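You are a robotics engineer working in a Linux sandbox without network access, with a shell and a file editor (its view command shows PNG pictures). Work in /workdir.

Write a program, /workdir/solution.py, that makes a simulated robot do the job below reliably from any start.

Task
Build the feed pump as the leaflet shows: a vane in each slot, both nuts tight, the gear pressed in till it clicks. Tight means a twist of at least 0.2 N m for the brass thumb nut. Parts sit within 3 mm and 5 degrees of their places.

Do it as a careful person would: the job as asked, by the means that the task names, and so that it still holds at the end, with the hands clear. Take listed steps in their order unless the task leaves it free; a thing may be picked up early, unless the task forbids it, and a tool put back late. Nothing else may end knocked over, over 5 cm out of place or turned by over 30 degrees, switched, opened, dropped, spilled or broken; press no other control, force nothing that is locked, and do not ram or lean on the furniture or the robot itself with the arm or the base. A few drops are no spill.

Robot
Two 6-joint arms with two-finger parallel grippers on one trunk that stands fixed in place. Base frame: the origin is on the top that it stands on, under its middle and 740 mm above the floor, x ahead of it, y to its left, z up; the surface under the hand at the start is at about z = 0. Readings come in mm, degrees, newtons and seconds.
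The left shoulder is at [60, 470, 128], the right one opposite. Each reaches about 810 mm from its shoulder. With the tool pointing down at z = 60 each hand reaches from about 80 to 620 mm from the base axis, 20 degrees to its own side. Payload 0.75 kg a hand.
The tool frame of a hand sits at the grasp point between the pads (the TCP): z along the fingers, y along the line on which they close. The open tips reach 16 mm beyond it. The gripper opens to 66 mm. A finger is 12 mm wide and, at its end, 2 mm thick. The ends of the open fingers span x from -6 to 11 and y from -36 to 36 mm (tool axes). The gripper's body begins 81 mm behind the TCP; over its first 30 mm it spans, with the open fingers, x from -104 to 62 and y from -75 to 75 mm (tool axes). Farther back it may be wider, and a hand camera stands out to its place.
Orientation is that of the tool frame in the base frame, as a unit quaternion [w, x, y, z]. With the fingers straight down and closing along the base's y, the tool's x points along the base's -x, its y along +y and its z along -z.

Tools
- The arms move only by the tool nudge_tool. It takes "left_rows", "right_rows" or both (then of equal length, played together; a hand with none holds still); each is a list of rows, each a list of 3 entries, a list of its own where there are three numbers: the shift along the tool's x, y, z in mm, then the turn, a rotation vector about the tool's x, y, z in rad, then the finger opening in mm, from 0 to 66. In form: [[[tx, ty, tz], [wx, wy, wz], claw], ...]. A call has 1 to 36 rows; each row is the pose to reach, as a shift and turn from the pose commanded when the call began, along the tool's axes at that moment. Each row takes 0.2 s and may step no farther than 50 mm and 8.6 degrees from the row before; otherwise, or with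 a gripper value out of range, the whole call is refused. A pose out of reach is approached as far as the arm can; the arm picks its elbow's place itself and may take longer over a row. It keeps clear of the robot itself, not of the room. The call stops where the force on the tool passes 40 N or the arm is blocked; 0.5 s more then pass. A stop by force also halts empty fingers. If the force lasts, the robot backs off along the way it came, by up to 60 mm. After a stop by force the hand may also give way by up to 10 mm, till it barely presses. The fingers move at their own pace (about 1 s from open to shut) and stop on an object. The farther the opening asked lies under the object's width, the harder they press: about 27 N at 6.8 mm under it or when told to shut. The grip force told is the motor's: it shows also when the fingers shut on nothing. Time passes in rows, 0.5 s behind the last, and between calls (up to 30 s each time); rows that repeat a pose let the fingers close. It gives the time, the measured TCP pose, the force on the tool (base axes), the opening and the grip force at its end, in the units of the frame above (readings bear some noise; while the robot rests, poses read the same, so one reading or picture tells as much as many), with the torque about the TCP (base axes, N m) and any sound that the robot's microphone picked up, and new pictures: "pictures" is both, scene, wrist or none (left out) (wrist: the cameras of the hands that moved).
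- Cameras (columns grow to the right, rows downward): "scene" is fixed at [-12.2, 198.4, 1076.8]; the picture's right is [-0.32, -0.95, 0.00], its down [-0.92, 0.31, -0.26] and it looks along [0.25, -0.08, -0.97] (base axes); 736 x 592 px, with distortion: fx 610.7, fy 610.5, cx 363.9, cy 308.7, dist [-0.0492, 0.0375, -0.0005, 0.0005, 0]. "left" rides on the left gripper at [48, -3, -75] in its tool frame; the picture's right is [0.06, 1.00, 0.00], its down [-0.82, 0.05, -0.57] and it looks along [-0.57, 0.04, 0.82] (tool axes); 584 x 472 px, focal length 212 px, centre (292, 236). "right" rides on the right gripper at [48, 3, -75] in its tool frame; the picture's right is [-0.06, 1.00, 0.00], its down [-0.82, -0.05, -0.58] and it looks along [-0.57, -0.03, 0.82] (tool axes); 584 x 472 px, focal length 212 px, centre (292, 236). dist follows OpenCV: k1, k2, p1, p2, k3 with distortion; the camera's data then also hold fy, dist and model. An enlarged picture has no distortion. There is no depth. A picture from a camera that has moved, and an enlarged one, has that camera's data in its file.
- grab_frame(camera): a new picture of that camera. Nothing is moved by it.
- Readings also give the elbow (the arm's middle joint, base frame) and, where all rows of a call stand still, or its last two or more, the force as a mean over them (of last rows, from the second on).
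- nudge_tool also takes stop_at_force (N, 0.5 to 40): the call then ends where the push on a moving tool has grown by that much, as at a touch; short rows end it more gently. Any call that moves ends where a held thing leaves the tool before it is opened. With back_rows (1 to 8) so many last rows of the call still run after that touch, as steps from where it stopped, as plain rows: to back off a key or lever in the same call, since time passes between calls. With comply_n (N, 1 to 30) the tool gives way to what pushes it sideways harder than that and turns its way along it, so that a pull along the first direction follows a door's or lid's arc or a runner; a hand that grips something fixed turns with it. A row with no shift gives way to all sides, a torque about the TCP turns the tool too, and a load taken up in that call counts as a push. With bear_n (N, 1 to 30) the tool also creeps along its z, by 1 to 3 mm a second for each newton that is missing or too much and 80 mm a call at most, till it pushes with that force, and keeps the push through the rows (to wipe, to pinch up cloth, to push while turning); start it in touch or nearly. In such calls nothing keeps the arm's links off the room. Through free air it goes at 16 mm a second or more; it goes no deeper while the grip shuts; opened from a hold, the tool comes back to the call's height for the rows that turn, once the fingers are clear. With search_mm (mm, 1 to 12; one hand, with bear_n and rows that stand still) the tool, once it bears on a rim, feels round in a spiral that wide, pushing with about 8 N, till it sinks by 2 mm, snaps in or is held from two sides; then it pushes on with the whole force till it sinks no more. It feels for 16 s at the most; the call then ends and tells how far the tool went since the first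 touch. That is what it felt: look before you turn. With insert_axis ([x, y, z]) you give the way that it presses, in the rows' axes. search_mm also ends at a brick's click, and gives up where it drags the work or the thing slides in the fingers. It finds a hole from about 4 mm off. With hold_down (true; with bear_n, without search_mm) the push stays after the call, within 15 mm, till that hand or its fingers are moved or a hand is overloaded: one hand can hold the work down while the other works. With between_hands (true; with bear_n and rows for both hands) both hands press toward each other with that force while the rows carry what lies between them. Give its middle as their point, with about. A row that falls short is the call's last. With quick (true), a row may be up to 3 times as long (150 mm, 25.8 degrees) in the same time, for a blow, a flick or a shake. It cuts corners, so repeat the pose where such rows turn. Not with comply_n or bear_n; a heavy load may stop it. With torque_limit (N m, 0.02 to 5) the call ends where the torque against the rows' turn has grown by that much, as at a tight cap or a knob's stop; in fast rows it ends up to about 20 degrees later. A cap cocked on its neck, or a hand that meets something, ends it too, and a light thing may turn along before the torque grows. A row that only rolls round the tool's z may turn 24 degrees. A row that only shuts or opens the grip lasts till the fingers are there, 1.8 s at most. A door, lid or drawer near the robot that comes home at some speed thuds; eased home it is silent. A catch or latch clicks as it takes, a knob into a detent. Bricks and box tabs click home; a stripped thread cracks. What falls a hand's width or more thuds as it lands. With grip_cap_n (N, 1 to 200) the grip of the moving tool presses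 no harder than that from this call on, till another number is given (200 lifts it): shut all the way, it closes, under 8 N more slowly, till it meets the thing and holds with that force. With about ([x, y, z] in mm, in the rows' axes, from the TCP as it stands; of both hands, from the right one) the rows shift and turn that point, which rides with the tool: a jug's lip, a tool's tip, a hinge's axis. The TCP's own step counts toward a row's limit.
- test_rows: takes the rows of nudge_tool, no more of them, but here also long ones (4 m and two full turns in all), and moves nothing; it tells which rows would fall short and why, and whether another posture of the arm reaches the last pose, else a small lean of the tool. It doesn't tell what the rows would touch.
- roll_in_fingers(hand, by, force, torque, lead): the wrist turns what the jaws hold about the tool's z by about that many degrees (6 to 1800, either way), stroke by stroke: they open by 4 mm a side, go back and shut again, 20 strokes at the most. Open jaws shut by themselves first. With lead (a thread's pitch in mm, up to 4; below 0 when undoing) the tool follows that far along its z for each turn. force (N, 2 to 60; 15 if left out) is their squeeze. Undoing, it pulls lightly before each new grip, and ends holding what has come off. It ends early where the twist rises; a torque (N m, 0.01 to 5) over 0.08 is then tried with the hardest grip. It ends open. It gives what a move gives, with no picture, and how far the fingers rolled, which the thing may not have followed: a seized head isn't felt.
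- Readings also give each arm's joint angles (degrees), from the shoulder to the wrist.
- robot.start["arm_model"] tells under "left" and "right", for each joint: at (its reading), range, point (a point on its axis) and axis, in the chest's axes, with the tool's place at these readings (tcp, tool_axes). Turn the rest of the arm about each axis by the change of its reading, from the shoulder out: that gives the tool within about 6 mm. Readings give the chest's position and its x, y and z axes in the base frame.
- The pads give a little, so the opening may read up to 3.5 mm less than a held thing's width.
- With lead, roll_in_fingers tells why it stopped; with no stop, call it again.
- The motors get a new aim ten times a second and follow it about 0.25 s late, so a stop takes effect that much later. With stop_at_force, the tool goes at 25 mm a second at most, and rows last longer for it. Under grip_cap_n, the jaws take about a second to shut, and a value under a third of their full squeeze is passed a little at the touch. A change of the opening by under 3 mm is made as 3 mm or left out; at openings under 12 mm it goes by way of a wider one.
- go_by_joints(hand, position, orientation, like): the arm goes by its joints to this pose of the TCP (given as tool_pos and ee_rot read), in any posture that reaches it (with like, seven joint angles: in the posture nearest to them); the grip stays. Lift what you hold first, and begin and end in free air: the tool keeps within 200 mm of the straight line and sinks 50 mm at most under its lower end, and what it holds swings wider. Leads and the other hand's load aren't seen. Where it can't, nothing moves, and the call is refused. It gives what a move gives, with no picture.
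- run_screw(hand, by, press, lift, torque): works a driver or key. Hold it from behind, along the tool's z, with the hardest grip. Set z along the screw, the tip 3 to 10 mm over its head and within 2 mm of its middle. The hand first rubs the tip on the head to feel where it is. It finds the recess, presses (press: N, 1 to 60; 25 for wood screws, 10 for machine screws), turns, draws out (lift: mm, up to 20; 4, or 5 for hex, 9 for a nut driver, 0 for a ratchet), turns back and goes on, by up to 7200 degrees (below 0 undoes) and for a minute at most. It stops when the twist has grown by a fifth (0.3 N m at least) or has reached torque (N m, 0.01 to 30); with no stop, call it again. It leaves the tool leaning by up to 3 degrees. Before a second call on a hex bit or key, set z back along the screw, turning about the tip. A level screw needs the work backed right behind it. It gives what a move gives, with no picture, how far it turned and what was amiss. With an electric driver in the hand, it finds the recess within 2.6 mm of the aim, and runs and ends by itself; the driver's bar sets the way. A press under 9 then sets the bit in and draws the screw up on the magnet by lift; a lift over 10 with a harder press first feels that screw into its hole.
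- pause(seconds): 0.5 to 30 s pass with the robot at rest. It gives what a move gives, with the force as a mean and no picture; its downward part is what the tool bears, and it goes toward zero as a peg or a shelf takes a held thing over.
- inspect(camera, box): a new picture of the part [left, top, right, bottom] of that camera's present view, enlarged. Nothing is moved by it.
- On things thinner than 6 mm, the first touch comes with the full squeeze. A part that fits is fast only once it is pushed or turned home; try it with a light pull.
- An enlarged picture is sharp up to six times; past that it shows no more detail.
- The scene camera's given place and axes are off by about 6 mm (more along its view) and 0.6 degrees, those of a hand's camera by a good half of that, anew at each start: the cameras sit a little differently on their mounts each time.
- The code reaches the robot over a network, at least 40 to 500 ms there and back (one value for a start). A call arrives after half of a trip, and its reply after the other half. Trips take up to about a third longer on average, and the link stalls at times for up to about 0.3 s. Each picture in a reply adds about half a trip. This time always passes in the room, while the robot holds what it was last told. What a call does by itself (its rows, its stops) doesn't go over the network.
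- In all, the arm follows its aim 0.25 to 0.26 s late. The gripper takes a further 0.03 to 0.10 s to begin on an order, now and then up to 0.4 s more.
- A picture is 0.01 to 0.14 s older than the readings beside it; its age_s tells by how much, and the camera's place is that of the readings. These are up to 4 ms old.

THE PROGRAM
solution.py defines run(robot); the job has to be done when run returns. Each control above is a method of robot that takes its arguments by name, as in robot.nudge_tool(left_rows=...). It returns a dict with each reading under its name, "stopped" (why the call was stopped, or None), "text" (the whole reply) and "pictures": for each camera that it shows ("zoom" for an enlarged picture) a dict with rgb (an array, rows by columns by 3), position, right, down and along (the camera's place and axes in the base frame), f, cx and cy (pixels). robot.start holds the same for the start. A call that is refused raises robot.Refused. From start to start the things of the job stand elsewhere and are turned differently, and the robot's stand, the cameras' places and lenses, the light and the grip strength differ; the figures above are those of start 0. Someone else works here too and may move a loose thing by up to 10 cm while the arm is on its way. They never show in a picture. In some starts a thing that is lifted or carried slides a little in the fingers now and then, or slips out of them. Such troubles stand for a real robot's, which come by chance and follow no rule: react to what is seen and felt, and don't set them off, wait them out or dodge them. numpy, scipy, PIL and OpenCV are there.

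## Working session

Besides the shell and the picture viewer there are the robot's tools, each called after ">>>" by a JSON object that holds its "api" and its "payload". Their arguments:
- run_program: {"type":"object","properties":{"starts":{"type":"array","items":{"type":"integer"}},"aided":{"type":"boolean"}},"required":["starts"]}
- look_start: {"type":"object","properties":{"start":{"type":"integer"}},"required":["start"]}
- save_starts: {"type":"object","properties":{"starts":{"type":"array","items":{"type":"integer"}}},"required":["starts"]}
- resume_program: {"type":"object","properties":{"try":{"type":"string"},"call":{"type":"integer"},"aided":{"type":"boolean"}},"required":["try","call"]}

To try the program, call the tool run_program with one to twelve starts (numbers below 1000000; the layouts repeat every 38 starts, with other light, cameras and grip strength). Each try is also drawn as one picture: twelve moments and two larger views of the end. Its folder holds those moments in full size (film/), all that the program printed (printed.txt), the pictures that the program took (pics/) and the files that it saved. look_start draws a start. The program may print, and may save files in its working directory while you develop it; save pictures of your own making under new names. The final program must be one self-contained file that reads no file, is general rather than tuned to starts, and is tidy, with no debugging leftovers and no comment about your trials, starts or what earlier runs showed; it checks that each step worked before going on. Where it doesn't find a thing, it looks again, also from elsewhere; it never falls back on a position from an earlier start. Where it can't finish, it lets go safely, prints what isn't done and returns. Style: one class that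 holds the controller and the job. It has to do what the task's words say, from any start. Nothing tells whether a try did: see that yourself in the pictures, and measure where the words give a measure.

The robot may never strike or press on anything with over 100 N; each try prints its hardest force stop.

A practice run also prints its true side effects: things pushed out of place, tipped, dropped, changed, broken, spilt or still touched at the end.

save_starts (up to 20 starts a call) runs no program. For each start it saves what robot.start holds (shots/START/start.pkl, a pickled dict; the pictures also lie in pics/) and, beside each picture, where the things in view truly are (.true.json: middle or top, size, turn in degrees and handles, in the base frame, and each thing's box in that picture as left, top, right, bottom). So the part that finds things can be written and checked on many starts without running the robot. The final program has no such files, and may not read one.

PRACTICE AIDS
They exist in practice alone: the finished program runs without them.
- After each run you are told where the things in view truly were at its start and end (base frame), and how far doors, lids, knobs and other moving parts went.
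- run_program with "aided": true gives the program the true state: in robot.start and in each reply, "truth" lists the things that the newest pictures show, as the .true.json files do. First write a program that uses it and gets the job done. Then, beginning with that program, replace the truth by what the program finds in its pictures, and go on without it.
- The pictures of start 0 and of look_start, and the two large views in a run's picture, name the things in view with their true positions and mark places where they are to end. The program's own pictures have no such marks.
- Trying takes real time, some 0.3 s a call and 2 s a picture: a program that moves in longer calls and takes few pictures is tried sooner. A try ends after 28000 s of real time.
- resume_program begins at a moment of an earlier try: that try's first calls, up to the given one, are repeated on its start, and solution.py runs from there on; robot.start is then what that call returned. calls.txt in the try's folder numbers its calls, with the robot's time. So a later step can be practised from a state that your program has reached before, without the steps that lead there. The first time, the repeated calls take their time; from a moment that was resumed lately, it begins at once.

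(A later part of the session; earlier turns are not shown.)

```bash
cd /workdir && sed -n 1,520p pump.py
```

```text
"""Builds the feed pump. Lengths are in mm, angles in rad, poses are 4 x 4 matrices."""
from collections import Counter
from itertools import combinations, product
from types import SimpleNamespace as Record

import cv2
import numpy as np

DEG = np.pi / 180
HANDS = ('left', 'right')
JOINTS = [0, 1, 3, 4, 5, 6]


# ---------------------------------------------------------------- poses

def rotation(vector):
    return cv2.Rodrigues(np.asarray(vector, float))[0]


def rotation_vector(R):
    return cv2.Rodrigues(np.ascontiguousarray(R))[0].ravel()


def pose(position=(0, 0, 0), R=np.eye(3)):
    T = np.eye(4)
    T[:3, :3], T[:3, 3] = R, position
    return T


def upright(x=0, y=0, z=0, yaw=0):
    return pose((x, y, z), rotation((0, 0, yaw)))


def inverse(T):
    return pose(-T[:3, :3].T @ T[:3, 3], T[:3, :3].T)


def carry(T, points):
    return np.asarray(points, float) @ T[:3, :3].T + T[:3, 3]


def difference(A, B):
    """The shift and the turn, in base axes, that lead from pose A to pose B."""
    return np.r_[B[:3, 3] - A[:3, 3], rotation_vector(B[:3, :3] @ A[:3, :3].T)]


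def displaced(T, step):
    return pose(T[:3, 3] + step[:3], rotation(step[3:]) @ T[:3, :3])


def raised(T, height):
    return upright(z=height) @ T


def backed_off(T, height):
    """A pose of the hand higher up on its way out: straight up or, by the mast or if canted, along the fingers."""
    if np.hypot(*T[:2, 3]) < 110 or abs(T[2, 1]) > .1:
        return pose(height * T[:3, 2] / T[2, 2]) @ T
    return raised(T, height)


def heading(T):
    return np.arctan2(T[1, 0], T[0, 0])


def wrapped(angle, period=2 * np.pi):
    return (angle + period / 2) % period - period / 2


def lever(arm):
    """Maps a shift and turn of one point to those of a point that lies `arm` further on."""
    L = np.eye(6)
    L[:3, 3:] = np.cross(np.eye(3), arm).T
    return L


def from_quaternion(quaternion):
    w, v = quaternion[0], np.array(quaternion[1:], float)
    size = np.linalg.norm(v)
    return rotation(v / max(size, 1e-9) * 2 * np.arctan2(size, w))


def to_quaternion(R):
    v = rotation_vector(R)
    angle = np.linalg.norm(v)
    return [float(c) for c in np.r_[np.cos(angle / 2), v / max(angle, 1e-9) * np.sin(angle / 2)]]


def tool_down(position, yaw, lean=0):
    """Fingers down and the camera's side toward `yaw`; a positive lean lowers that side."""
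    return pose(position, rotation((0, 0, yaw)) @ rotation((0, lean, 0)) @ np.diag([1., -1, -1]))


def upright_lean(grip):
    """The lean of the hand at which a part that it holds in this grip is upright."""
    return np.arctan2(-grip[0, 2], -grip[2, 2])


# ---------------------------------------------------------------- shapes of the parts

def line(a, b, step=1.5):
    """Edge samples as rows of point and direction."""
    a, b = np.array(a, float), np.array(b, float)
    length = np.linalg.norm(b - a)
    along = np.linspace(.6, length - .6, max(2, int(length / step)))[:, None]
    return np.c_[a + along * (b - a) / length, np.tile((b - a) / length, (len(along), 1))]


def ring(x, y, z, radius, step=1.):
    a = np.linspace(0, 2 * np.pi, max(12, int(2 * np.pi * radius / step)), endpoint=False)
    return np.c_[x + radius * np.cos(a), y + radius * np.sin(a), 0 * a + z, -np.sin(a), np.cos(a), 0 * a]


def loop(corners, z, step=1.5):
    return np.vstack([line([*a, z], [*b, z], step) for a, b in zip(corners, np.roll(corners, -1, 0))])


def oblong(a, b, chamfer=0):
    quarter = [(a, b - chamfer), (a - chamfer, b)] if chamfer else [(a, b)]
    half = quarter + [(-x, y) for x, y in quarter[::-1]]
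    return np.array(half + [(-x, -y) for x, y in half], float)


def disc(x, y, radius):
    return ring(x, y, 0, radius, radius / 3.2)[:, :2]


def prism(corners, low, high):
    """A convex solid: its corners, and its faces as rows of outward normal and offset."""
    side = np.roll(corners, -1, 0) - corners
    n = np.c_[side[:, 1], -side[:, 0]] / np.linalg.norm(side, axis=1)[:, None]
    faces = np.vstack([np.c_[n, 0 * n[:, 0], (n * corners).sum(1)], [0, 0, 1, high], [0, 0, -1, -low]])
    return Record(faces=faces, corners=np.array([(*c, z) for c in corners for z in (low, high)]))


def shape(top, edges, solids, rods=(), holes=(), period=2 * np.pi):
    """`rods` are upright cylinders (x, y, radius, low, high), `holes` run right through at (x, radius)."""
    edges = np.vstack(edges)
    corners = np.vstack([s.corners for s in solids] or [edges[:, :3]])
    return Record(top=top, edges=edges, solids=[s.faces for s in solids], corners=corners, rods=rods, holes=holes,
                  period=period, round=not period, size=np.linalg.norm(edges[:, :2], axis=1).max(), rest=np.eye(4),
                  askew=False)


def bore(x, top, radius, chamfer=.8, step=1.):
    return np.vstack([ring(x, 0, top, radius + chamfer, step), ring(x, 0, top - chamfer, radius, step)])


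def plate_shape(top, centre_hole, marks=(), period=2 * np.pi):
    outline, holes = oblong(48, 28, 9), [(-STUD_X, 4.45), (STUD_X, 4.45), centre_hole]
    edges = [loop(outline, top), loop(outline, 0), *marks] + [bore(x, top, r, step=.8 + r / 20) for x, r in holes]
    return shape(top, edges, [prism(outline, 0, top - .8)], holes=holes, period=period)


def block_shape():
    outline, studs = oblong(62, 36, 7), [(x, 0, 4, 63, 80) for x in (-STUD_X, STUD_X)]
    edges = [loop(outline, 31, 2), loop(outline, 0, 2), ring(BORE_X, 0, 31, 7.5)]
    edges += [ring(x, 0, z, radius, .6) for x in (-STUD_X, STUD_X) for z, radius in ((STUD_TOP, 2.8), (80.8, 4))]
    solids = [prism(outline, 0, 31)] + [prism(disc(x, 0, 4), 31, 80.8) for x in (-STUD_X, STUD_X)]
    return shape(31, edges, solids + [prism(oblong(82, 8), 7, 23)], studs)


def rotor_shape(face, *rings):
    """The rotor as seen on its slotted face at this height, with these further edges."""
    rim = ring(0, 0, face, 20.7)
    edges = [*rings, rim[np.abs(rim[:, :2]).min(1) > 4]]
    slot = [(20.5, 3.27, face), (8.05, 3.27, face), (8.05, -3.27, face), (20.5, -3.27, face)]
    for quarter in range(4):
        corners = carry(upright(yaw=quarter * np.pi / 2), slot)
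        edges += [line(a, b, 1) for a, b in zip(corners, corners[1:])]
    solids = [prism(disc(0, 0, 21), 20, 38), prism(disc(0, 0, 7), 0, 20)]
    return shape(39, edges, solids, [(0, 0, 21, 21, 38), (0, 0, 7, 1, 19)], period=np.pi / 2)


def box_shape(a, b, top, step=1.5):
    outline = oblong(a, b)
    edges = [loop(outline, top, step), loop(outline, 0, step)] + [line([*c, 0], [*c, top], step) for c in outline]
    return shape(top, edges, [prism(outline, 0, top)], period=np.pi)


def turned_shape(steps, rings):
    """A round part seen from any side: `steps` are (radius, low, high), `rings` are (height, radius)."""
    rings = rings + [(z, radius - .2) for radius, *ends in steps for z in ends]
    solids = [prism(disc(0, 0, radius - .3), low, high) for radius, low, high in steps]
    return shape(steps[-1][2], [ring(0, 0, *r) for r in rings], solids, [(0, 0, *step) for step in steps], period=0)


def tipped(form, R, period=2 * np.pi, askew=False):
    """The shape turned by R. It rests so on the table, unless it lies `askew` on or against something."""
    points = form.edges[:, :3] @ R.T
    low, high = points.min(0), points.max(0)
    rest = pose(np.r_[-(low + high)[:2] / 2, -low[2]], R)
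    points = carry(rest, form.edges[:, :3])
    radii = np.hypot(points[:, 0], points[:, 1])
    top = np.percentile(points[:, 2], 60) if period else points[radii > form.size - 1, 2].max()
    return Record(**dict(vars(form), rest=rest, period=period, top=top, size=max(form.size, radii.max()), askew=askew))


def fallen(form, tilt, roll=0, period=2 * np.pi):
    """The shape as it rests when it is rolled about its own axis and tipped over."""
    return tipped(form, rotation((0, tilt * DEG, 0)) @ rotation((0, 0, roll * DEG)), period)


STUD_X, STUD_TOP, BORE_X, REST_TOP = 37, 82, -3, 12
SHAPES = {
    'block': block_shape(),
    'plate': plate_shape(5, (BORE_X, 7.4), [ring(BORE_X, y, 5, 1.8) for y in (-17, 17)]),
    'liner': plate_shape(20, (0, 24.8), period=np.pi),
    'cover': plate_shape(10, (BORE_X, 5.6)),
    'rotor': rotor_shape(39, bore(0, 39, 5.3, .9)),
    'vane': box_shape(5.85, 2.35, 18.9, .7),
    'nut': shape(15, [ring(0, 0, 15, 12.25), bore(0, 15, 3.95, 1, .7)],
                 [prism(disc(0, 0, 13), 5, 14), prism(disc(0, 0, 8), 0, 5)], period=0),
    'gear': shape(41, [ring(0, 0, 41, 16.9), ring(0, 0, 41, 11.8)],
                  [prism(disc(0, 0, 17.5), 30, 41), prism(disc(0, 0, 4.8), 0, 30)], period=0),
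}
ROUND = {
    'rotor': (turned_shape([(7, 0, 20), (21, 20, 39)], [(39, 6.2)]), 55),
    'gear': (turned_shape([(5, 1, 28), (17.1, 28, 40)], [(0, 4), (40, 11.8), (42, 7)]), 65),
    'nut': (turned_shape([(8.1, 0, 4.2), (12.5, 5, 15)], [(0, 4.95), (15, 4.95)]), 46),
}
FALLEN = {kind: [fallen(form, slant), fallen(form, 90), fallen(form, 180, period=0)]
          for kind, (form, slant) in ROUND.items()}
FALLEN['rotor'][2] = fallen(rotor_shape(20, ring(0, 0, 0, 6.5), ring(0, 0, 38.5, 20.8)), 180, period=np.pi / 2)
FALLEN['vane'] = [fallen(SHAPES['vane'], 90, roll, np.pi) for roll in (0, 90)]

# A part's weight. How it is held: the height of the fingertips on it, their shift along the tool's x, the tool's
# headings. How it goes in: its foot's height on the block, the heights above that at which it enters and at which
# it comes to rest, the height of what is under the fingertips, the headings that suit, and how far to let go.
BOTH_WAYS, QUARTERS, ALL_ROUND = (np.arange(0, 360, step) * DEG for step in (180, 90, 30))
HANDLING = {kind: Record(**dict(zip(('weight', 'tips', 'shift', 'grips', 'seat', 'entry', 'landing', 'floor',
                                     'headings', 'release'), values))) for kind, values in {
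    'plate': (2, -4.5, -3, BOTH_WAYS, 32, 50, 0, 33, [0], 10),
    'liner': (4.5, 7, -3, BOTH_WAYS, 37, 45, 0, 32, BOTH_WAYS, 10),
    'rotor': (2, 29, 0, QUARTERS + 45 * DEG, 17, 20, 0, 57, QUARTERS, 6),
    'vane': (0, 11.5, 0, BOTH_WAYS, 37, 19, 0, 57, BOTH_WAYS, 4),
    'cover': (1.3, 1.8, -3, BOTH_WAYS, 57, 25, 0, 32, [0], 10),
    'nut': (.4, 4, 2.5, ALL_ROUND, 67, 15, 7.3, 67, ALL_ROUND, 10),
    'gear': (.7, 31, 0, ALL_ROUND, 42.5, 24.5, 1, 67, ALL_ROUND, 8),
}.items()}
MIDDLES = {'rotor': 30, 'vane': 9.45, 'nut': 10.5, 'gear': 34}
SLOT_RADIUS, SLOT_PLAY = 14.8, 1.4
LOOKALIKES = [('block',), ('vane',), ('plate', 'liner', 'cover'), ('rotor', 'nut', 'gear')]
KIT = ['block', 'plate', 'liner', 'rotor', 'vane', 'vane', 'vane', 'vane', 'cover', 'nut', 'nut', 'gear']


def flanks(rods, eye):
    """The outlines of upright cylinders as seen from `eye`."""
    edges = []
    for x, y, radius, low, high in rods:
        away = eye[:2] - (x, y)
        distance = np.linalg.norm(away)
        for side in (-1, 1) if distance > 1.5 * radius else ():
            a = np.arctan2(away[1], away[0]) + side * np.arccos(radius / distance)
            foot = (x + radius * np.cos(a), y + radius * np.sin(a))
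            edges.append(line([*foot, low], [*foot, high]))
    return edges


def concealed(points, eye, form, margin=0.):
    """Which points the shape, widened by `margin`, hides from `eye`; all in the shape's frame."""
    behind, rays = np.zeros(len(points), bool), eye - points
    for faces in form.solids:
        room = faces[:, 3] + margin * (faces[:, 2] == 0) - .02 - points @ faces[:, :3].T
        rate = rays @ faces[:, :3].T
        hit = room / np.where(np.abs(rate) < 1e-9, 1e-9, rate)
        behind |= np.where(rate < 0, hit, 0).max(1) < np.where(rate >= 0, hit, 1).min(1)
    for x, radius in form.holes:
        mouths = [points + rays * np.maximum((z - points[:, 2:]) / (rays[:, 2:] + 1e-9), 0) for z in (0, form.top - .8)]
        behind &= np.max([np.hypot(m[:, 0] - x, m[:, 1]) for m in mouths], axis=0) > radius - .1 - margin / 2
    return behind


def central(points):
    """Which points of a shape lie inside the outline that the plates share."""
    return np.hypot(points[:, 0], points[:, 1]) < 26.5


def surroundings(form, T, margin, chosen=slice(None)):
    """Points that enclose a shape, or the chosen part of it, at pose T with a margin."""
    points = carry(T, form.edges[chosen, :3])
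    return np.vstack([points + (x, y, 0) for x, y in disc(0, 0, margin)])


def gap_to(form, T, points):
    """How far the points are outside a shape at pose T; below zero inside."""
    local = carry(inverse(T), points)
    return np.min([(local @ faces[:, :3].T - faces[:, 3]).max(-1) for faces in form.solids], axis=0)


def visible_edges(form, T, eye):
    """The edge samples, in the shape's frame, that face `eye` when the shape has pose T."""
    eye = carry(inverse(T), eye)
    edges = np.vstack([form.edges] + flanks(form.rods, eye))
    return edges[~concealed(edges[:, :3], eye, form)]


def finger_corners(opening, side):
    """One finger's outline for its camera: outer edge, tip, inner edge (tool frame)."""
    corners = np.array([(12.5, 10.9, -4.6), (8.4, 1.8, 15.9), (8.4, 0, 15.9), (-1.5, 0, 16), (-16.3, 4.1, -24.6)])
    return (corners + (0, opening / 2, 0)) * (1, side, 1)


def hand_points(opening):
    """Points on the outside of the hand (tool frame), each with the room that it should have."""
    fingers = [(x, side * (opening / 2 + y), 16 - h, 2.5 + h / 20) for side in (-1, 1)
               for h in (0, 5, 10, 15, 20, 26, 33, 42, 56, 72)
               for x, y in ((8.4 + .2 * h, 2 + .44 * h), (-.1 * h, 2 + .44 * h), (-1.5 - .37 * h, .1 * h), (8.4, 0))]
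    outline = [(x, y) for x in (-104, -65, 62) for y in (-22, 0, 22)]
    outline += [(x, y) for x in (-35, 0, 35) for y in (-75, -48, 48, 75)]
    body = [(x, y, z, 15) for x, y in outline for z in (-81, -111)] + [(58, y, -68, 12) for y in (-22, 22)]
    wrist = [(x, y, z, 15) for x, y in disc(0, 0, 45)[::2] for z in (-150, -200)]
    return np.array(fingers + body + wrist)


# ---------------------------------------------------------------- pictures

def make_view(picture, camera):
    """A picture with the camera's pose and the masks that the fits need."""
    rgb = np.asarray(picture['rgb'])
    tone = cv2.GaussianBlur(np.sqrt(rgb.astype(np.float32) + 8), (0, 0), .9)
    tone = 1.5 * tone - .75 * tone.mean(2, keepdims=True)
    return Record(rgb=rgb, tone=tone, camera=camera, f=picture['f'], free=np.ones(rgb.shape[:2], np.uint8),
                  centre=np.array([picture['cx'], picture['cy']]) - .5, occluders=[])


def project(view, points):
    """Pixels and depths of points given in the base frame."""
    local = carry(inverse(view.camera), points)
    depth = np.maximum(local[..., 2], 1)
    return view.f * local[..., :2] / depth[..., None] + view.centre, depth


def sample(image, pixels):
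    pixels = np.asarray(pixels, np.float32)
    return cv2.remap(image, pixels[..., 0], pixels[..., 1], cv2.INTER_LINEAR)


def in_sight(view, points):
    pixels, depth = project(view, points)
    inside = ((pixels > 5) & (pixels < np.array(view.free.shape[::-1]) - 6)).all(1) & (depth > 10)
    inside &= view.free[tuple(np.where(inside, np.rint(pixels).T, 0).astype(int)[::-1])] > 0
    for T, form in view.occluders:
        back = inverse(T)
        inside &= ~concealed(carry(back, points), carry(back, view.camera[:3, 3]), form, .8)
    return inside


def edge_peaks(view, pixels, normals, reach):
    """Offsets and strengths of the edges that cross each sample's normal."""
    steps = np.arange(-int(reach) - 2, int(reach) + 3.)
    tangents = normals[:, ::-1] * (-1, 1)
    across = pixels[:, None] + steps[:, None] * normals[:, None]
    profile = sum(sample(view.tone, across + shift * tangents[:, None]) for shift in (-3, -1.5, 0, 1.5, 3)) / 5
    slope = np.linalg.norm(profile[:, 2:] - profile[:, :-2], axis=2) / 2
    before, here, after = slope[:, :-2], slope[:, 1:-1], slope[:, 2:]
    peak = (here > before) & (here >= after) & (here > np.clip(2.5 * np.median(slope), .03, .12))
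    offsets = steps[2:-2] + np.where(peak, .5 * (before - after) / np.minimum(before - 2 * here + after, -1e-9), 0)
    return offsets, np.where(peak, np.sqrt(np.minimum(here, .3)), 0)


def fit_shape(view, form, start, spread, reaches, nudge=np.zeros(6)):
    """Pulls a shape's edges onto those of the picture, searching `reaches` mm to each side.

    `spread` is the covariance of the start pose. The score is the share of edges that were found, `core` the
    same for the central ones and `weakest` for the direction with the least.
    """
    T, prior = displaced(start, nudge), np.linalg.inv(spread)
    for reach in reaches:
        edges = visible_edges(form, T, view.camera[:3, 3])
        wanted = len(edges)
        edges = edges[in_sight(view, carry(T, edges[:, :3]))]
        if len(edges) < 12:
            return Record(pose=start, spread=spread, score=0, seen=0, core=0, weakest=0)
        points = edges[:, :3]
        pixels, depth = project(view, carry(T, points))
        tangents = project(view, carry(T, points + .1 * edges[:, 3:]))[0] - pixels
        normals = tangents[:, ::-1] * (-1, 1) / (np.linalg.norm(tangents, axis=1)[:, None] + 1e-9)
        scale = view.f / np.median(depth)
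        reach = max(3, reach * scale)
        offsets, strengths = edge_peaks(view, pixels, normals, reach)
        for turn in range(8):
            placed = carry(T, points)
            now, depth = project(view, placed)
            gaps = offsets - ((now - pixels) * normals).sum(1)[:, None]
            width = max(.8, .15 * scale, .6 * reach * .75 ** turn)
            votes = strengths * np.exp(-.5 * (gaps / width) ** 2)
            gap, vote = gaps[np.arange(len(gaps)), votes.argmax(1)], votes.max(1)
            pull = np.c_[view.f * normals, -((now - view.centre) * normals).sum(1)] / depth[:, None]
            pull = pull @ view.camera[:3, :3].T
            slopes = np.c_[pull, np.cross(placed - T[:3, 3], pull)]
            weighted = slopes.T * vote / (vote + .1) / (2 * width) ** 2
            information = weighted @ slopes + prior
            T = displaced(T, np.linalg.solve(information, weighted @ gap + prior @ difference(T, start)))
    found = np.exp(-.5 * (gap / width) ** 2) * vote / (vote + .03)
    crossing = (normals @ disc(0, 0, 1).T) ** 4 + 1e-9
    return Record(pose=T, spread=np.linalg.inv(information), score=found.mean(), seen=len(points) / wanted,
                  core=found @ central(points) / max(1, central(points).sum()),
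                  weakest=(found @ crossing / crossing.sum(0)).min())


def best_fit(view, form, starts, spread, reaches):
    """The best of several fits: from each start, then from poses scattered round the leader."""
    def merit(fit):
        return fit.score * fit.seen ** .5
    best = max((fit_shape(view, form, start, spread, reaches) for start in starts), key=merit)
    if best.score > .3:
        for step in np.random.default_rng(0).multivariate_normal(np.zeros(6), 25 * best.spread, 4):
            best = max(best, fit_shape(view, form, best.pose, spread, (1, .6), step), key=merit)
    if not form.period or form.round and form.askew:
        best.pose = best.pose @ upright(yaw=heading(inverse(best.pose) @ starts[0]))
    return best


def level_grid(centre, half, z, cell):
    """Points of a level plane; rows run along y, columns along x."""
    xs, ys = (centre[i] + np.arange(-half[i], half[i] + cell / 2, cell) for i in (0, 1))
    return np.dstack(np.meshgrid(xs, ys) + (np.full((len(ys), len(xs)), float(z)),))


def lay_flat(view, image, grid):
    """An image of this view at the points of a grid."""
    pixels, depth = project(view, grid)
    pixels[depth <= 1] = -9
    return sample(image, pixels)


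def cast(view, pixels, z):
    """Where the rays through these pixels meet the level plane at height z."""
    rays = np.c_[(np.reshape(pixels, (-1, 2)) - view.centre) / view.f, np.ones(np.size(pixels) // 2)]
    rays = rays @ view.camera[:3, :3].T
    return view.camera[:3, 3] + rays * (z - view.camera[2, 3]) / np.minimum(rays[:, 2:], -.2)


def edge_maps(view, grid, cell, directions=12):
    """For each direction of an edge's normal, how clearly such an edge lies at each cell of a level grid."""
    valid = lay_flat(view, view.free, grid) > 0
    if view.occluders:
        valid[valid] = in_sight(view, grid[valid])
    shrink = cell * view.f / np.median(project(view, grid[valid])[1]) if valid.any() else 1
    tone = lay_flat(view, cv2.GaussianBlur(view.tone, (0, 0), .35 * shrink) if shrink > 2.5 else view.tone, grid)
    valid = cv2.erode(valid.astype(np.uint8), np.ones((5, 5), np.uint8)) > 0
    gx, gy = (cv2.Sobel(tone, cv2.CV_32F, *order, scale=1 / 8) for order in ((1, 0), (0, 1)))
    xx, xy, yy = (gx * gx).sum(2), (gx * gy).sum(2), (gy * gy).sum(2)
    slopes = [np.sqrt(np.abs(xx * np.cos(a) ** 2 + xy * np.sin(2 * a) + yy * np.sin(a) ** 2)).astype(np.float32)
              for a in np.arange(directions) * np.pi / directions]
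    maps = []
    for k, slope in enumerate(slopes):
        clear = np.maximum(slope - 1.5 * slopes[k - directions // 2], 0) / (slope + .25) * valid
        maps.append(cv2.GaussianBlur(cv2.dilate(clear, np.ones((2, 2), np.uint8), anchor=(0, 0)), (0, 0), .7))
    return maps


def match_shape(view, form, centre, half, yaws, cell, count, allowed=None):
    """The likeliest poses, with their scores, of a shape that rests within `half` of `centre`.

    Edges far from the height of its top shift by perspective, so a wide search leaves them out.
    """
    eye, level = view.camera[:3, 3], centre[2] + form.top
    rim = int(1.5 * form.size / cell) + 6
    grid = level_grid(centre, np.add(half, rim * cell), level, cell)
    maps, grid = edge_maps(view, grid, cell), grid[rim:-rim, rim:-rim]
    rows, columns = grid.shape[:2]
    best, best_yaw = np.zeros((2, rows, columns), np.float32)
    for yaw in yaws:
        T = upright(*centre, yaw) @ form.rest
        edges = visible_edges(form, T, eye)
        edges = edges[np.abs(carry(T, edges[:, :3])[:, 2] - level) < .8 + .7 * cell * (eye[2] - level) / max(half)]
        edges = edges[::1 + len(edges) // 100]
        here, ahead = (cast(view, project(view, carry(T, edges[:, :3] + step * edges[:, 3:]))[0], level)[:, :2]
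                       for step in (0, .1))
        cells = np.clip(np.floor((here - centre[:2]) / cell).astype(int) + rim, 0, 2 * rim)
        normals = np.arctan2(*(ahead - here).T[::-1]) + np.pi / 2
        total = np.zeros_like(best)
        for (u, v), k in zip(cells, np.rint(normals / np.pi * len(maps)).astype(int) % len(maps)):
            total += maps[k][v:v + rows, u:u + columns]
        total /= max(len(edges), 12)
        best_yaw[total > best] = yaw
        best = np.maximum(best, total)
    if allowed is not None:
        best *= lay_flat(view, allowed, grid) > 0
    matches = []
    for _ in range(count):
        v, u = np.unravel_index(best.argmax(), best.shape)
        matches.append((best[v, u], upright(*grid[v, u, :2], centre[2], best_yaw[v, u]) @ form.rest))
        cv2.circle(best, (int(u), int(v)), max(2, int(form.size / cell / 2)), 0, -1)
    return matches


def all_yaws(form, cell):
    return np.linspace(0, form.period, 1 + int(form.period * form.size / cell / 2.5), endpoint=False)


def silhouette(view, form, T, margin=0.):
    pixels, depth = project(view, carry(T, form.corners))
    mask, hull = np.zeros_like(view.free), cv2.convexHull(np.rint(np.clip(pixels, -9999, 9999)).astype(np.int32))
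    cv2.fillPoly(mask, [hull], 1)
    cv2.polylines(mask, [hull], True, 1, int(np.clip(2 * margin * view.f / depth.mean(), 1, 200)))
    return mask > 0


def shade_at(view, image, points):
    """The median of an image of this view at those of the points that are in sight."""
    points = points[in_sight(view, points)]
    return np.median(sample(image, project(view, points[None])[0])) if len(points) else 0


def colours(view):
    """Brightness, red over green and green over blue, all as logarithms."""
    red, green, blue = cv2.split(np.log(cv2.GaussianBlur(view.rgb.astype(np.float32), (0, 0), 1.1) + 6))
    return np.dstack([green, red - green, green - blue])


def redness(view):
    return colours(view) @ (0, 1, -.5)


def red_parts(view):
    """Where the view shows the red of the vanes, which bronze, brass and the table do not reach."""
    return redness(view) > view.table_redness + .1
```

```bash
cd /workdir && sed -n 520,1010p pump.py
```

```text
    return redness(view) > view.table_redness + .1


def red_in_front(view, T):
    """How much redder the fitting at the front of a block with this pose shows than the one at its back."""
    red, eye = redness(view) - view.table_redness, carry(inverse(T), view.camera[:3, 3])
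    ends = [level_grid((x, 0), (5, 3), 23.1, 1).reshape(-1, 3) for x in (77, -77)]
    front, back = (shade_at(view, red, carry(T, end[~concealed(end, eye, SHAPES['block'])])) for end in ends)
    return front - back


def read_table(view):
    """Marks where the view shows bare table and gives each pixel's tint against the table's."""
    colour = colours(view)
    gx, gy = (cv2.Sobel(colour, cv2.CV_32F, *order, scale=1 / 8) * (1, 2, 1) for order in ((1, 0), (0, 1)))
    slope = np.sqrt((gx ** 2 + gy ** 2).sum(2))
    smooth = (slope < .016 + 2.2 * np.median(slope)) & (view.free > 0)
    smooth = cv2.morphologyEx(smooth.astype(np.uint8), cv2.MORPH_OPEN, np.ones((4, 4), np.uint8))
    labels, sizes = cv2.connectedComponentsWithStats(smooth, connectivity=4)[1:3]
    patches = [(k, np.median(colour[labels == k], axis=0)) for k in 1 + np.argsort(-sizes[1:, 4]) if sizes[k, 4] > 150]
    brown = [(k, c) for k, c in patches if .03 < c[1] < .5 and -.05 < c[2] < .15 + 1.5 * c[1] and c[0] > 3.8]
    view.bare, view.tint = np.zeros(smooth.shape, bool), np.zeros_like(colour)
    if not brown:
        return
    seed = (labels == brown[0][0]).astype(np.float32)
    small = cv2.resize(np.dstack([colour * seed[..., None], seed]), None, fx=1 / 8, fy=1 / 8,
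                       interpolation=cv2.INTER_AREA)
    small = cv2.GaussianBlur(small, (0, 0), 3) + .02 * cv2.GaussianBlur(small, (0, 0), 12)
    small = small + 1e-4 * np.r_[brown[0][1], 1].astype(np.float32)
    view.tint = colour - cv2.resize(small[..., :3] / small[..., 3:], smooth.shape[::-1])
    like_table = (np.abs(view.tint[..., 1:]).max(2) < .13) & (np.abs(view.tint[..., 0] + .15) < .5)
    chosen = [k for k, _ in brown if like_table[labels == k].mean() > .7]
    view.bare = np.isin(labels, chosen) & like_table


def red_overlap(view, form, T):
    """How well the shape's silhouette and the red patch that it touches cover each other, from 0 to 1."""
    inside, near = silhouette(view, form, T), silhouette(view, form, T, 12) & (view.free > 0)
    red = near & red_parts(view)
    labels = cv2.connectedComponents(red.astype(np.uint8))[1]
    red &= np.isin(labels, labels[inside])
    return (red & inside).sum() / max(1, (red | inside & near).sum())


def blobs(mask, smallest):
    """The pixels of each patch of a mask, as rows of column and row."""
    labels, sizes = cv2.connectedComponentsWithStats(mask.astype(np.uint8))[1:3]
    return [np.argwhere(labels == k)[:, ::-1] for k in range(1, len(sizes)) if sizes[k, 4] >= smallest]


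def proposals(view, kind, form, z, clutter):
    """Likely poses of a shape in the clutter of a view."""
    height = view.camera[2, 3]
    if kind == 'vane':
        red = clutter & (view.tint[..., 1] > .17) & (view.tint[..., 2] > -.15)
        spots = [cast(view, blob, z + form.top / 2) for blob in blobs(red, 25)]
        windows = [(spot.mean(0), (5, 5), height / 700, 1) for spot in spots if np.ptp(spot, axis=0).max() < 40]
    elif form is SHAPES[kind]:
        spot = cast(view, np.argwhere(clutter[::4, ::4])[:, ::-1] * 4, z + form.top)
        windows = [((spot.min(0) + spot.max(0)) / 2, np.ptp(spot, axis=0)[:2] / 2 + 5, .7 + form.size / 40, 4)]
    else:
        depth = cv2.distanceTransform((~view.bare).astype(np.uint8), cv2.DIST_L2, 3) * height / view.f
        spot = cast(view, np.argwhere((clutter & (depth > 4) & (depth < 30))[::3, ::3])[:, ::-1] * 3, z + form.top)
        windows = []
        while len(spot):
            near = np.abs(spot - spot[np.abs(spot - spot[0]).max(1) < 40].mean(0)).max(1) < 40
            windows.append((spot[near].mean(0), np.ptp(spot[near], axis=0)[:2] / 2 + 6, .4 + form.size / 30, 1))
            spot = spot[~near]
    allowed = cv2.dilate(clutter.astype(np.uint8), np.ones((61, 61), np.uint8))
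    matches = [match for centre, half, cell, count in windows for match in
               match_shape(view, form, np.r_[centre[:2], z], half, all_yaws(form, cell), cell, count, allowed)]
    return [T for score, T in sorted(matches, key=lambda match: -match[0])[:6] if score > .13]


def telling(fit):
    """Ranks fits of different shapes; a small shape finds its edges more easily by chance."""
    return fit.score * (fit.form.size * fit.seen) ** .25


def likelihood(fit):
    """Ranks fits of lookalikes to the same thing; a part on its head shows the edges of an upright one, too."""
    return fit.score * fit.seen ** .25 + fit.core * (fit.form.size > 50) + .05 * (fit.form.rest[2, 2] < -.9)


def convincing(fit):
    return fit.score > .5 and fit.seen > .7 and fit.weakest > .33


def compelling(fit):
    """With height and tilt left free, a false fit finds edges easily, but not evenly all round."""
    return convincing(fit) and fit.weakest > max(.48, .77 * fit.score)


def distance_map(mask):
    """The distance of each cell of the table's map from the marked ones; below zero among them."""
    outside, inside = (cv2.distanceTransform(m.astype(np.uint8), cv2.DIST_L2, 5) for m in (~mask, mask))
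    return MAP_CELL * np.clip(outside - inside, -999, 999)


def recognise(view, kind, form, start, spread):
    """A fit of a shape near a proposal, if its edges, colour and surroundings bear it out."""
    around = silhouette(view, form, start, 11) & ~silhouette(view, form, start, 6) & (view.free > 0)
    if not around.any() or view.bare[around].mean() < .35:
        return None
    rim = carry(start, np.c_[oblong(52, 32, 12), np.full(8, 31)])
    if kind == 'block' and shade_at(view, view.tint[..., 1], rim) > -.3:
        return None
    fit = best_fit(view, form, [start], spread, (2, 1) if kind == 'vane' else (5, 2.5, 1.2))
    if fit.score < .42 or fit.seen < .6:
        return None
    fit.kind, fit.form, fit.around = kind, form, view.bare[around].mean()
    return fit
# ---------------------------------------------------------------- the controller

ARM_ERRORS = np.r_[np.array([1.5, 1.5, 1.5, 3, 3, 3]) * DEG, .005, .015, .015, .03, .03, .003, 10, 10, 10]
EASY_POSTURE = np.array([50, 25, 85, 0, 70, 0]) * DEG
LOCAL_ERRORS = np.r_[.7, .7, .8, np.full(3, .25 * DEG)]
FIT_ERRORS = np.r_[.12, .12, .6, .5 * DEG, .5 * DEG, .15 * DEG]
ASKEW_ERRORS = np.r_[10, 10, 10, np.full(3, 12 * DEG)]
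EDGE_ERROR = .1
JOINT_STIFFNESS = np.array([43, 265, 227, 10, 37, 10]) * 1000.
JOINT_SAG = np.array([(0, 0, -.25, 0, -.05, 0), (0, -1.03, -.08, 0, 0, 0), (0, -.14, -.04, 0, 0, 0)]) * DEG
JOINT_FRICTION = np.array([(.09, .35, .3, .09, .17, .11), (0, .55, 0, 0, 0, 0), (0, .08, .02, 0, 0, 0)]) * DEG
JOINT_SCATTER = np.array([.05, .12, .08, .12, .14, .1]) * DEG
CAMERA_MOUNTS = {'left': pose((47, -2.9, -74.7), rotation((-.4895, -.4613, 1.459))),
                 'right': pose((47, 2.9, -74.7), rotation((-.4684, -.4975, 1.5738)))}
PICTURE_SIZE = np.array([584, 472])
TIP, PADS = np.array([(3.4, 0, 16), (3, 0, 12)])
TIP_CORNERS = np.array([(-1.5, 0, 16), (8.4, 0, 16)])
OPEN = 66
UPRIGHT = 38 * DEG
ATTEMPTS = 12
STROKE = 180 * DEG
GRASP_ERRORS = np.r_[.6, .4, .6, 1 * DEG, .7 * DEG, 1.5 * DEG]
SLIDE_ERRORS = np.r_[.35, .3, .45, .7 * DEG, 1 * DEG, 1 * DEG]
SLIDES = (0, 2.5, 4, 5.5, 7, 8.5)
PITCHES = np.r_[-42:0:6, 6:43:6] * DEG
LIKE_POSE = np.r_[12, 12, 12, np.full(3, 7 * DEG)]
TRAVEL_LEVEL = 105
DETOURS = [(370, 150), (290, 150), (330, 300)]
MAP_CELL, CLUTTER_TOP, LEAFLET_TOP, LEAFLET_SLOPE = 3, 28, 270, .25
MAP = level_grid((330, 40), (420, 660), 0, MAP_CELL)
POSTS = [(0, 0, 48, 118), (0, 0, 20, 1000), (60, 470, 75, 200), (60, -470, 75, 200)]
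Trouble = RuntimeError
PARKING = {'left': 35 * DEG, 'right': 5 * DEG}
LOOKOUTS = {'left': [(250, -6, (10, -35, -80)), (340, 1, (-78, -52, -26, 0)), (430, 8, (10, -18, -48, -78)),
                     (430, 18, (-50,))],
            'right': [(250, -6, (25, 75)), (340, 1, (78, 49, 20)), (430, 8, (22, 50, 78)), (430, 18, (40,))]}
SURVEY_BOX = [160, 0, 425, 214]


class PumpBuilder:
    """Finds the parts, keeps the arms calibrated against them and builds the pump.

    One Kalman filter holds what the arms' readings hide (joint offsets, a shift of the base and
    an error that fades with motion) together with the place and heading of each thing.
    """

    def __init__(self, robot):
        self.robot = robot
        self.reply = robot.start
        self.state, self.spread = np.zeros(0), np.zeros((0, 0))
        self.things = [Record(kind=kind, form=SHAPES[kind], slot=self.add_unknowns(np.ones(4)), base=None,
                              found=False, fast=False, last_seen=None, moves=0, turned=0) for kind in KIT]
        self.block = self.things[0]
        self.arms = [self.make_arm(hand) for hand in HANDS]
        self.views, self.room, self.costs, self.snapped = [], None, {}, False

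    # ------------------------------------------------------------ kinematics

    def make_arm(self, hand):
        model, chest = self.robot.start['arm_model'][hand], np.array(self.robot.start['chest position'])
        axes = np.array(model['axis'])[JOINTS]
        arm = Record(hand=hand, zero=np.array(model['at'])[JOINTS] * DEG,
                     limits=np.array(model['range'])[JOINTS] * DEG,
                     axes=axes / np.linalg.norm(axes, axis=1)[:, None],
                     points=np.array(model['point'])[JOINTS] + chest,
                     home=pose(chest + model['tcp'], rotation(rotation_vector(np.array(model['tool_axes']).T))),
                     slot=self.add_unknowns(np.r_[ARM_ERRORS, LOCAL_ERRORS]), mount=CAMERA_MOUNTS[hand],
                     drift=np.zeros(6), opening=OPEN, held=None, grip=None, in_step=False, bumps=0, failures=[],
                     knows_camera=False, knows_block=False, focal=self.robot.start['pictures'][hand]['f'],
                     table_redness=[.11])
        arm.joints = arm.zero.copy()
        arm.looked_from = arm.aim = arm.zero.copy()
        return arm

    def chain(self, arm, joints):
        """The tool's pose and its Jacobian."""
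        R, shift, axes, points = np.eye(3), np.zeros(3), [], []
        for axis, point, angle in zip(arm.axes, arm.points, joints - arm.zero):
            axes.append(R @ axis)
            points.append(R @ point + shift)
            R = R @ rotation(axis * angle)
            shift = points[-1] - R @ point
        T = pose(shift, R) @ arm.home
        return T, np.vstack([np.cross(axes, T[:3, 3] - np.array(points)).T, np.transpose(axes)])

    def true_chain(self, arm, joints):
        errors = self.state[arm.slot]
        T, jacobian = self.chain(arm, joints + errors[:6] + errors[6:12] * (joints - EASY_POSTURE))
        return displaced(T, errors[15:] + np.r_[errors[12:15], 0, 0, 0]), jacobian

    def tool(self, arm):
        """Where the tool truly is."""
        return self.true_chain(arm, arm.joints)[0]

    def iterate(self, arm, target, joints):
        for _ in range(25):
            T, jacobian = self.true_chain(arm, joints)
            error = difference(T, target)
            if np.abs(error * (1, 1, 1, 200, 200, 200)).max() < .01:
                return joints
            step = np.linalg.lstsq(jacobian, error, rcond=None)[0]
            joints = joints + step / max(1, np.abs(step).max() / .4)
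        return None

    def bearing(self, arm, position):
        """Direction and distance of a place from the arm's waist."""
        x, y = np.asarray(position)[:2] - arm.points[0, :2]
        return np.arctan2(y, x), np.hypot(x, y)

    def solve(self, arm, target, near=None):
        """The joint readings at which the tool truly has this pose, or None.

        Without readings to stay `near`, a margin is kept to the limits of the joints.
        """
        seed = near
        if near is None:
            swing = wrapped(self.bearing(arm, target[:3, 3])[0] - self.bearing(arm, arm.home[:3, 3])[0])
            roll = arm.zero[5] + (heading(target) - heading(arm.home) - swing) * np.sign(arm.axes[5, 2])
            seed = np.r_[arm.zero[0] + swing * arm.axes[0, 2], EASY_POSTURE[1:5], wrapped(roll)]
        joints = self.iterate(arm, target, seed)
        if joints is None:
            return None
        margin = 1 * DEG if near is not None else 7 * DEG
        room = np.minimum(joints - arm.limits[:, 0], arm.limits[:, 1] - joints).min()
        return joints if room > margin and joints[2] > 22 * DEG + margin and abs(joints[3]) < 1.3 else None

    def leaned(self, arm, target, angle):
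        """The pose with the fingers swung outward from the arm's waist, about their tips."""
        around, tip = self.bearing(arm, target[:3, 3])[0], pose(carry(target, TIP))
        return tip @ pose(R=rotation(angle * np.array([np.sin(around), -np.cos(around), 0]))) @ inverse(tip) @ target

    def solve_loosely(self, arm, target, near=None):
        """Like `solve`, but the tool may lean as far as it has to."""
        for angle in (0, 4, -6, 8, 12, -14, 17, 23, 30):
            joints = self.solve(arm, self.leaned(arm, target, angle * DEG), near)
            if joints is not None:
                return joints
        return None

    # ------------------------------------------------------------ motion

    def note(self, reply):
        self.reply = reply
        self.snapped |= 'snap' in reply['text'].partition('heard:')[2]
        for arm in self.arms:
            read = pose(reply[arm.hand + '_tool_pos'], from_quaternion(reply[arm.hand + '_ee_rot']))
            joints = np.array(reply[arm.hand + '_joint angles'])[JOINTS] * DEG
            T, jacobian = self.chain(arm, joints)
            weights = np.r_[np.full(3, 1 / .07 ** 2), np.full(3, 1 / (.05 * DEG) ** 2)]
            normal = jacobian.T * weights @ jacobian + np.eye(6) / (.05 * DEG) ** 2
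            arm.joints = joints + np.linalg.solve(normal, jacobian.T * weights @ difference(T, read))
        return reply

    def width(self, arm):
        return self.reply[arm.hand + '_gripper_width']

    def aim_for(self, arm, joints, senses=0):
        """The aim that holds these readings against gravity, and friction if the joints are to move."""
        reach = self.bearing(arm, self.chain(arm, joints)[0][:3, 3])[1] / 400
        load = np.array([1, reach, reach * HANDLING[arm.held.kind].weight if arm.held else 0])
        return joints + arm.drift + load @ JOINT_SAG + senses * (load @ JOINT_FRICTION)

    def get_in_step(self, arm):
        """Rows count from the last order, which a stop leaves unknown; this gives a known one."""
        aim, arm.in_step = self.aim_for(arm, arm.joints), True
        T = self.chain(arm, aim)[0]
        try:
            self.note(self.robot.go_by_joints(hand=arm.hand, position=T[:3, 3].tolist(), like=np.insert(
                aim / DEG, 2, 0).tolist(), orientation=to_quaternion(T[:3, :3])))
        except self.robot.Refused:
            aim = arm.joints
        arm.aim = aim

    def play(self, arm, aims, **options):
        """Sends joint aims as rows; false if the robot stopped short."""
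        aims, k = [arm.aim, *aims], 1
        while k < len(aims):
            step = difference(self.chain(arm, aims[k - 1])[0], self.chain(arm, aims[k])[0])
            if np.linalg.norm(step[:3]) > 48 or np.linalg.norm(step[3:]) > 8.2 * DEG:
                aims.insert(k, (aims[k - 1] + aims[k]) / 2)
            else:
                k += 1
        for batch in np.array_split(aims[1:], (len(aims) + 34) // 36):
            back = inverse(self.chain(arm, arm.aim)[0])
            steps = [back @ self.chain(arm, aim)[0] for aim in batch]
            rows = [[T[:3, 3].tolist(), rotation_vector(T[:3, :3]).tolist(), float(arm.opening)] for T in steps]
            self.note(self.robot.nudge_tool(**{arm.hand + '_rows': rows}, **options))
            arm.aim = batch[-1]
            stop = self.reply['stopped']
            if stop:
                arm.aim = arm.joints
            if arm.held is not None and ('held thing' in (stop or '') or self.width(arm) < arm.held_width - 2.5):
                self.let_slip(arm)
            if stop:
                return False
        return True

    def let_slip(self, arm):
        thing, arm.held = arm.held, None
        self.forget(thing, self.tool(arm)[:3, 3])
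        raise Trouble(f'the {thing.kind} slipped out')

    def eased_path(self, arm, stations, pace):
        """Readings for each row on the way through the stations, slow at the start and at the end."""
        stations, lengths = np.vstack([arm.joints, *stations]), [0]
        for start, end in zip(stations, stations[1:]):
            step = self.chain(arm, (start + end) / 2)[1] @ (end - start)
            lengths.append(lengths[-1] + max(np.linalg.norm(step[:3]), np.linalg.norm(step[3:]) * pace / (7 * DEG)))
        marks = [0]
        while len(marks) == 1 or marks[-1] < lengths[-1]:
            marks.append(marks[-1] + min(pace, 6 + marks[-1], 2 + .5 * (lengths[-1] - marks[-1])))
        return np.array([np.interp(marks, lengths, readings) for readings in stations.T]).T

    def drive(self, arm, stations, pace=35, free=True, **options):
        """Leads the joints through these readings, each with a lead that overcomes its friction."""
        if not arm.in_step:
            self.get_in_step(arm)
        path = self.eased_path(arm, stations, pace)
        senses = np.clip(np.diff(path, axis=0) / (.002 * DEG), -1, 1)
        aims = [self.aim_for(arm, joints, sense) for joints, sense in zip(path[1:], senses)]
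        done = self.play(arm, aims + [aims[-1]] * 2 + [self.aim_for(arm, path[-1])], **options)
        if free and not done:
            stop, back = self.reply['stopped'], np.abs(path - arm.joints).sum(1).argmin()
            self.drive(arm, [path[max(0, back - 2)]], 10, False)
            arm.bumps += 1
            raise Trouble(stop)
        if free:
            error = path[-1] - arm.joints
            arm.drift = .9 * arm.drift + .2 * np.clip(error, -.5 * DEG, .5 * DEG)
            arm.in_step = np.abs(error).max() < 1.2 * DEG
        return done

    def miss(self, arm, target, point):
        """How far a point of the tool is from where the target pose has it, and the Jacobian of that."""
        T, jacobian = self.true_chain(arm, arm.joints)
        return difference(T @ pose(point), target @ pose(point)), lever(T[:3, :3] @ point) @ jacobian

    def settle(self, arm, target, point=TIP, within=(.4, 1.3, .6 * DEG), tries=6, free=True, slope=(0, 0)):
        """Trims the pose till `point` is `within` (sideways, in height, in turn) of its place.

        Sideways counts from a line through that place with this `slope`. Small steps of a joint scatter, so
        each round moves only the joints that are worth it; one that stuck gets more lead the next time.
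        """
        weights, stuck = np.diag(1 / np.repeat(within, (2, 1, 3))), np.zeros(6)
        weights[:2, 2] = -np.array(slope) / within[0]
        for attempt in range(tries + 1):
            error, jacobian = (weights @ part for part in self.miss(arm, target, point))
            if max(np.hypot(*error[:2]), abs(error[2]), np.linalg.norm(error[3:])) < 1:
                return True
            if attempt == tries:
                return False
            options = []
            for chosen in (list(c) for n in range(1, 7) for c in combinations(range(6), n)):
                step = np.zeros(6)
                step[chosen] = np.linalg.lstsq(jacobian[:, chosen], error, rcond=None)[0]
                scatter = (jacobian[:, chosen] * JOINT_SCATTER[chosen]) ** 2
                options.append((((error - jacobian @ step) ** 2).sum() + .3 * scatter.sum(), step))
            start, step = arm.joints, min(options, key=lambda option: option[0])[1]
            step /= max(1, np.abs(step).max() / (5 * DEG))
            stuck *= stuck * step > 0
            if not self.drive(arm, [start + step + stuck], free=free):
                return False
            stuck = (stuck + np.sign(step) * JOINT_SCATTER * .6) * ((arm.joints - start) * step < .3 * step ** 2)

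    def lag(self, arm, target):
        """How far the hand is above a target."""
        return -self.miss(arm, target, TIP)[0][2]

    def give(self, arm):
        """How far the joints, and with them the hand, give way to a push of 1 N from below."""
        rates = self.chain(arm, arm.joints)[1][2]
        return rates / JOINT_STIFFNESS, rates @ (rates / JOINT_STIFFNESS)

    def lower(self, arm, target, force, within, swing=None):
        """Sinks to `within` mm of a target below; false if something holds the hand up against that force.

        With `swing`, the joints' change for a rise of 1 mm, it goes by that and not in a straight line.
        """
        most, short = min(1.5 + force * self.give(arm)[1], 12), 0
        while (gap := self.lag(arm, target)) > within:
            depth = min(gap + short, most)
            if swing is None:
                done = self.glide(arm, backed_off(target, gap - depth), 5, free=False)
            else:
                done = self.drive(arm, [arm.joints - depth * swing], 4, free=False)
            sunk = gap - self.lag(arm, target)
            short = max(depth - sunk, 0)
            if not done or short > .7 * most and sunk < .15:
                return gap - sunk < within
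        return True

    def glide(self, arm, target, pace=20, **options):
        """A straight move of the tool; it leans only where it could not reach otherwise."""
        stations = self.line_of_stations(arm, arm.joints, target)
        if not stations:
            raise Trouble('a pose is out of reach')
        return self.drive(arm, stations, pace, **options)

    def line_of_stations(self, arm, joints, target):
        start, stations = self.true_chain(arm, joints)[0], []
        step = difference(start, target)
        count = int(max(np.linalg.norm(step[:3]) / 30, np.linalg.norm(step[3:]) / (15 * DEG))) + 1
        for k in range(count):
            joints = self.solve_loosely(arm, displaced(start, step * (k + 1) / count), joints)
            if joints is None:
                return []
            stations.append(joints)
        return stations

    def above(self, arm, joints):
        """Stations that take the hand up till it, and what it holds, clears all on the table."""
        T = self.true_chain(arm, joints)[0]
        rise = TRAVEL_LEVEL - carry(T, self.outline(arm)[:, :3])[:, 2].min()
        return self.line_of_stations(arm, joints, backed_off(T, rise)) if rise > 3 else []

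    def travel(self, arm, target):
        """Up, across on a way that clears the tall things, and down to the target."""
        goal = self.solve_loosely(arm, target)
        if goal is None:
            raise Trouble('a pose is out of reach')
        if np.linalg.norm(target[:3, 3] - self.parking(arm)[:3, 3]) > 1:
            self.park(self.other(arm))
        up, down = self.above(arm, arm.joints), self.above(arm, goal)[::-1] + [goal]
        ends = [(up or [arm.joints])[-1], down[0]]
        ways = [[]] + [[self.drawn_in(arm, joints, *via) for joints in ends] for via in DETOURS]
        ways.sort(key=lambda way: self.crowding_along(arm, [ends[0], *way, ends[1]]) + len(way))
        self.drive(arm, up + ways[arm.bumps % len(ways)] + down, 45)
        arm.bumps = 0

    def drawn_in(self, arm, joints, distance, height):
        """The same swing of the waist and roll of the wrist, with the hand elsewhere."""
        around = self.bearing(arm, self.true_chain(arm, joints)[0][:3, 3])[0]
        inner = self.solve_loosely(arm, self.polar_pose(arm, around, distance, height))
        return joints if inner is None else np.r_[inner[:5], joints[5]]

    def polar_pose(self, arm, around, distance, height, lean=0):
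        """A pose by direction and distance from the arm's waist, with the camera on the inner side."""
        x, y = arm.points[0, :2] + distance * np.array([np.cos(around), np.sin(around)])
        return tool_down((x, y, height), around + np.pi, lean)

    def other(self, arm):
        return self.arms[arm is self.arms[0]]

    def parking(self, arm):
        return self.polar_pose(arm, PARKING[arm.hand], 230, 290)

    def park(self, arm):
        if np.linalg.norm(difference(self.tool(arm), self.parking(arm))[:3]) > 60:
            self.travel(arm, self.parking(arm))

    def set_fingers(self, arm, opening, **options):
        arm.opening = float(np.clip(opening, 0, OPEN))
        return self.play(arm, [arm.aim], **options)

    def twist(self, arm, opening, angle):
        """Sets the fingers, then rolls the hand clockwise; gives the twist in N m that it bears at the end."""
        turns = [*np.linspace(0, angle, int(abs(angle) / (23 * DEG)) + 2), angle, angle, angle]
        rows = [[[0, 0, 0], [0, 0, float(turn)], opening] for turn in turns]
        self.note(self.robot.nudge_tool(**{arm.hand + '_rows': rows}))
        arm.aim, arm.opening = arm.aim - np.eye(6)[5] * angle * np.sign(arm.axes[5, 2]), opening
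        if self.reply['stopped']:
            arm.aim = arm.joints
            raise Trouble(self.reply['stopped'])
        return self.reply[arm.hand + '_wrist_torque'][2]

    # ------------------------------------------------------------ the filter

    def add_unknowns(self, errors):
        count = len(self.state)
        self.state = np.r_[self.state, np.zeros(len(errors))]
        self.spread = np.pad(self.spread, (0, len(errors)))
        slot = np.arange(count, len(self.state))
        self.spread[slot, slot] = np.square(errors)
        return slot

    def put(self, thing, T, error, turn_error, height_error=.2):
        """Forgets what was known of a thing's place and takes this one; a fitted part's is on the block."""
        T = T @ inverse(thing.form.rest)
        self.state[thing.slot] = *T[:3, 3], heading(T)
```

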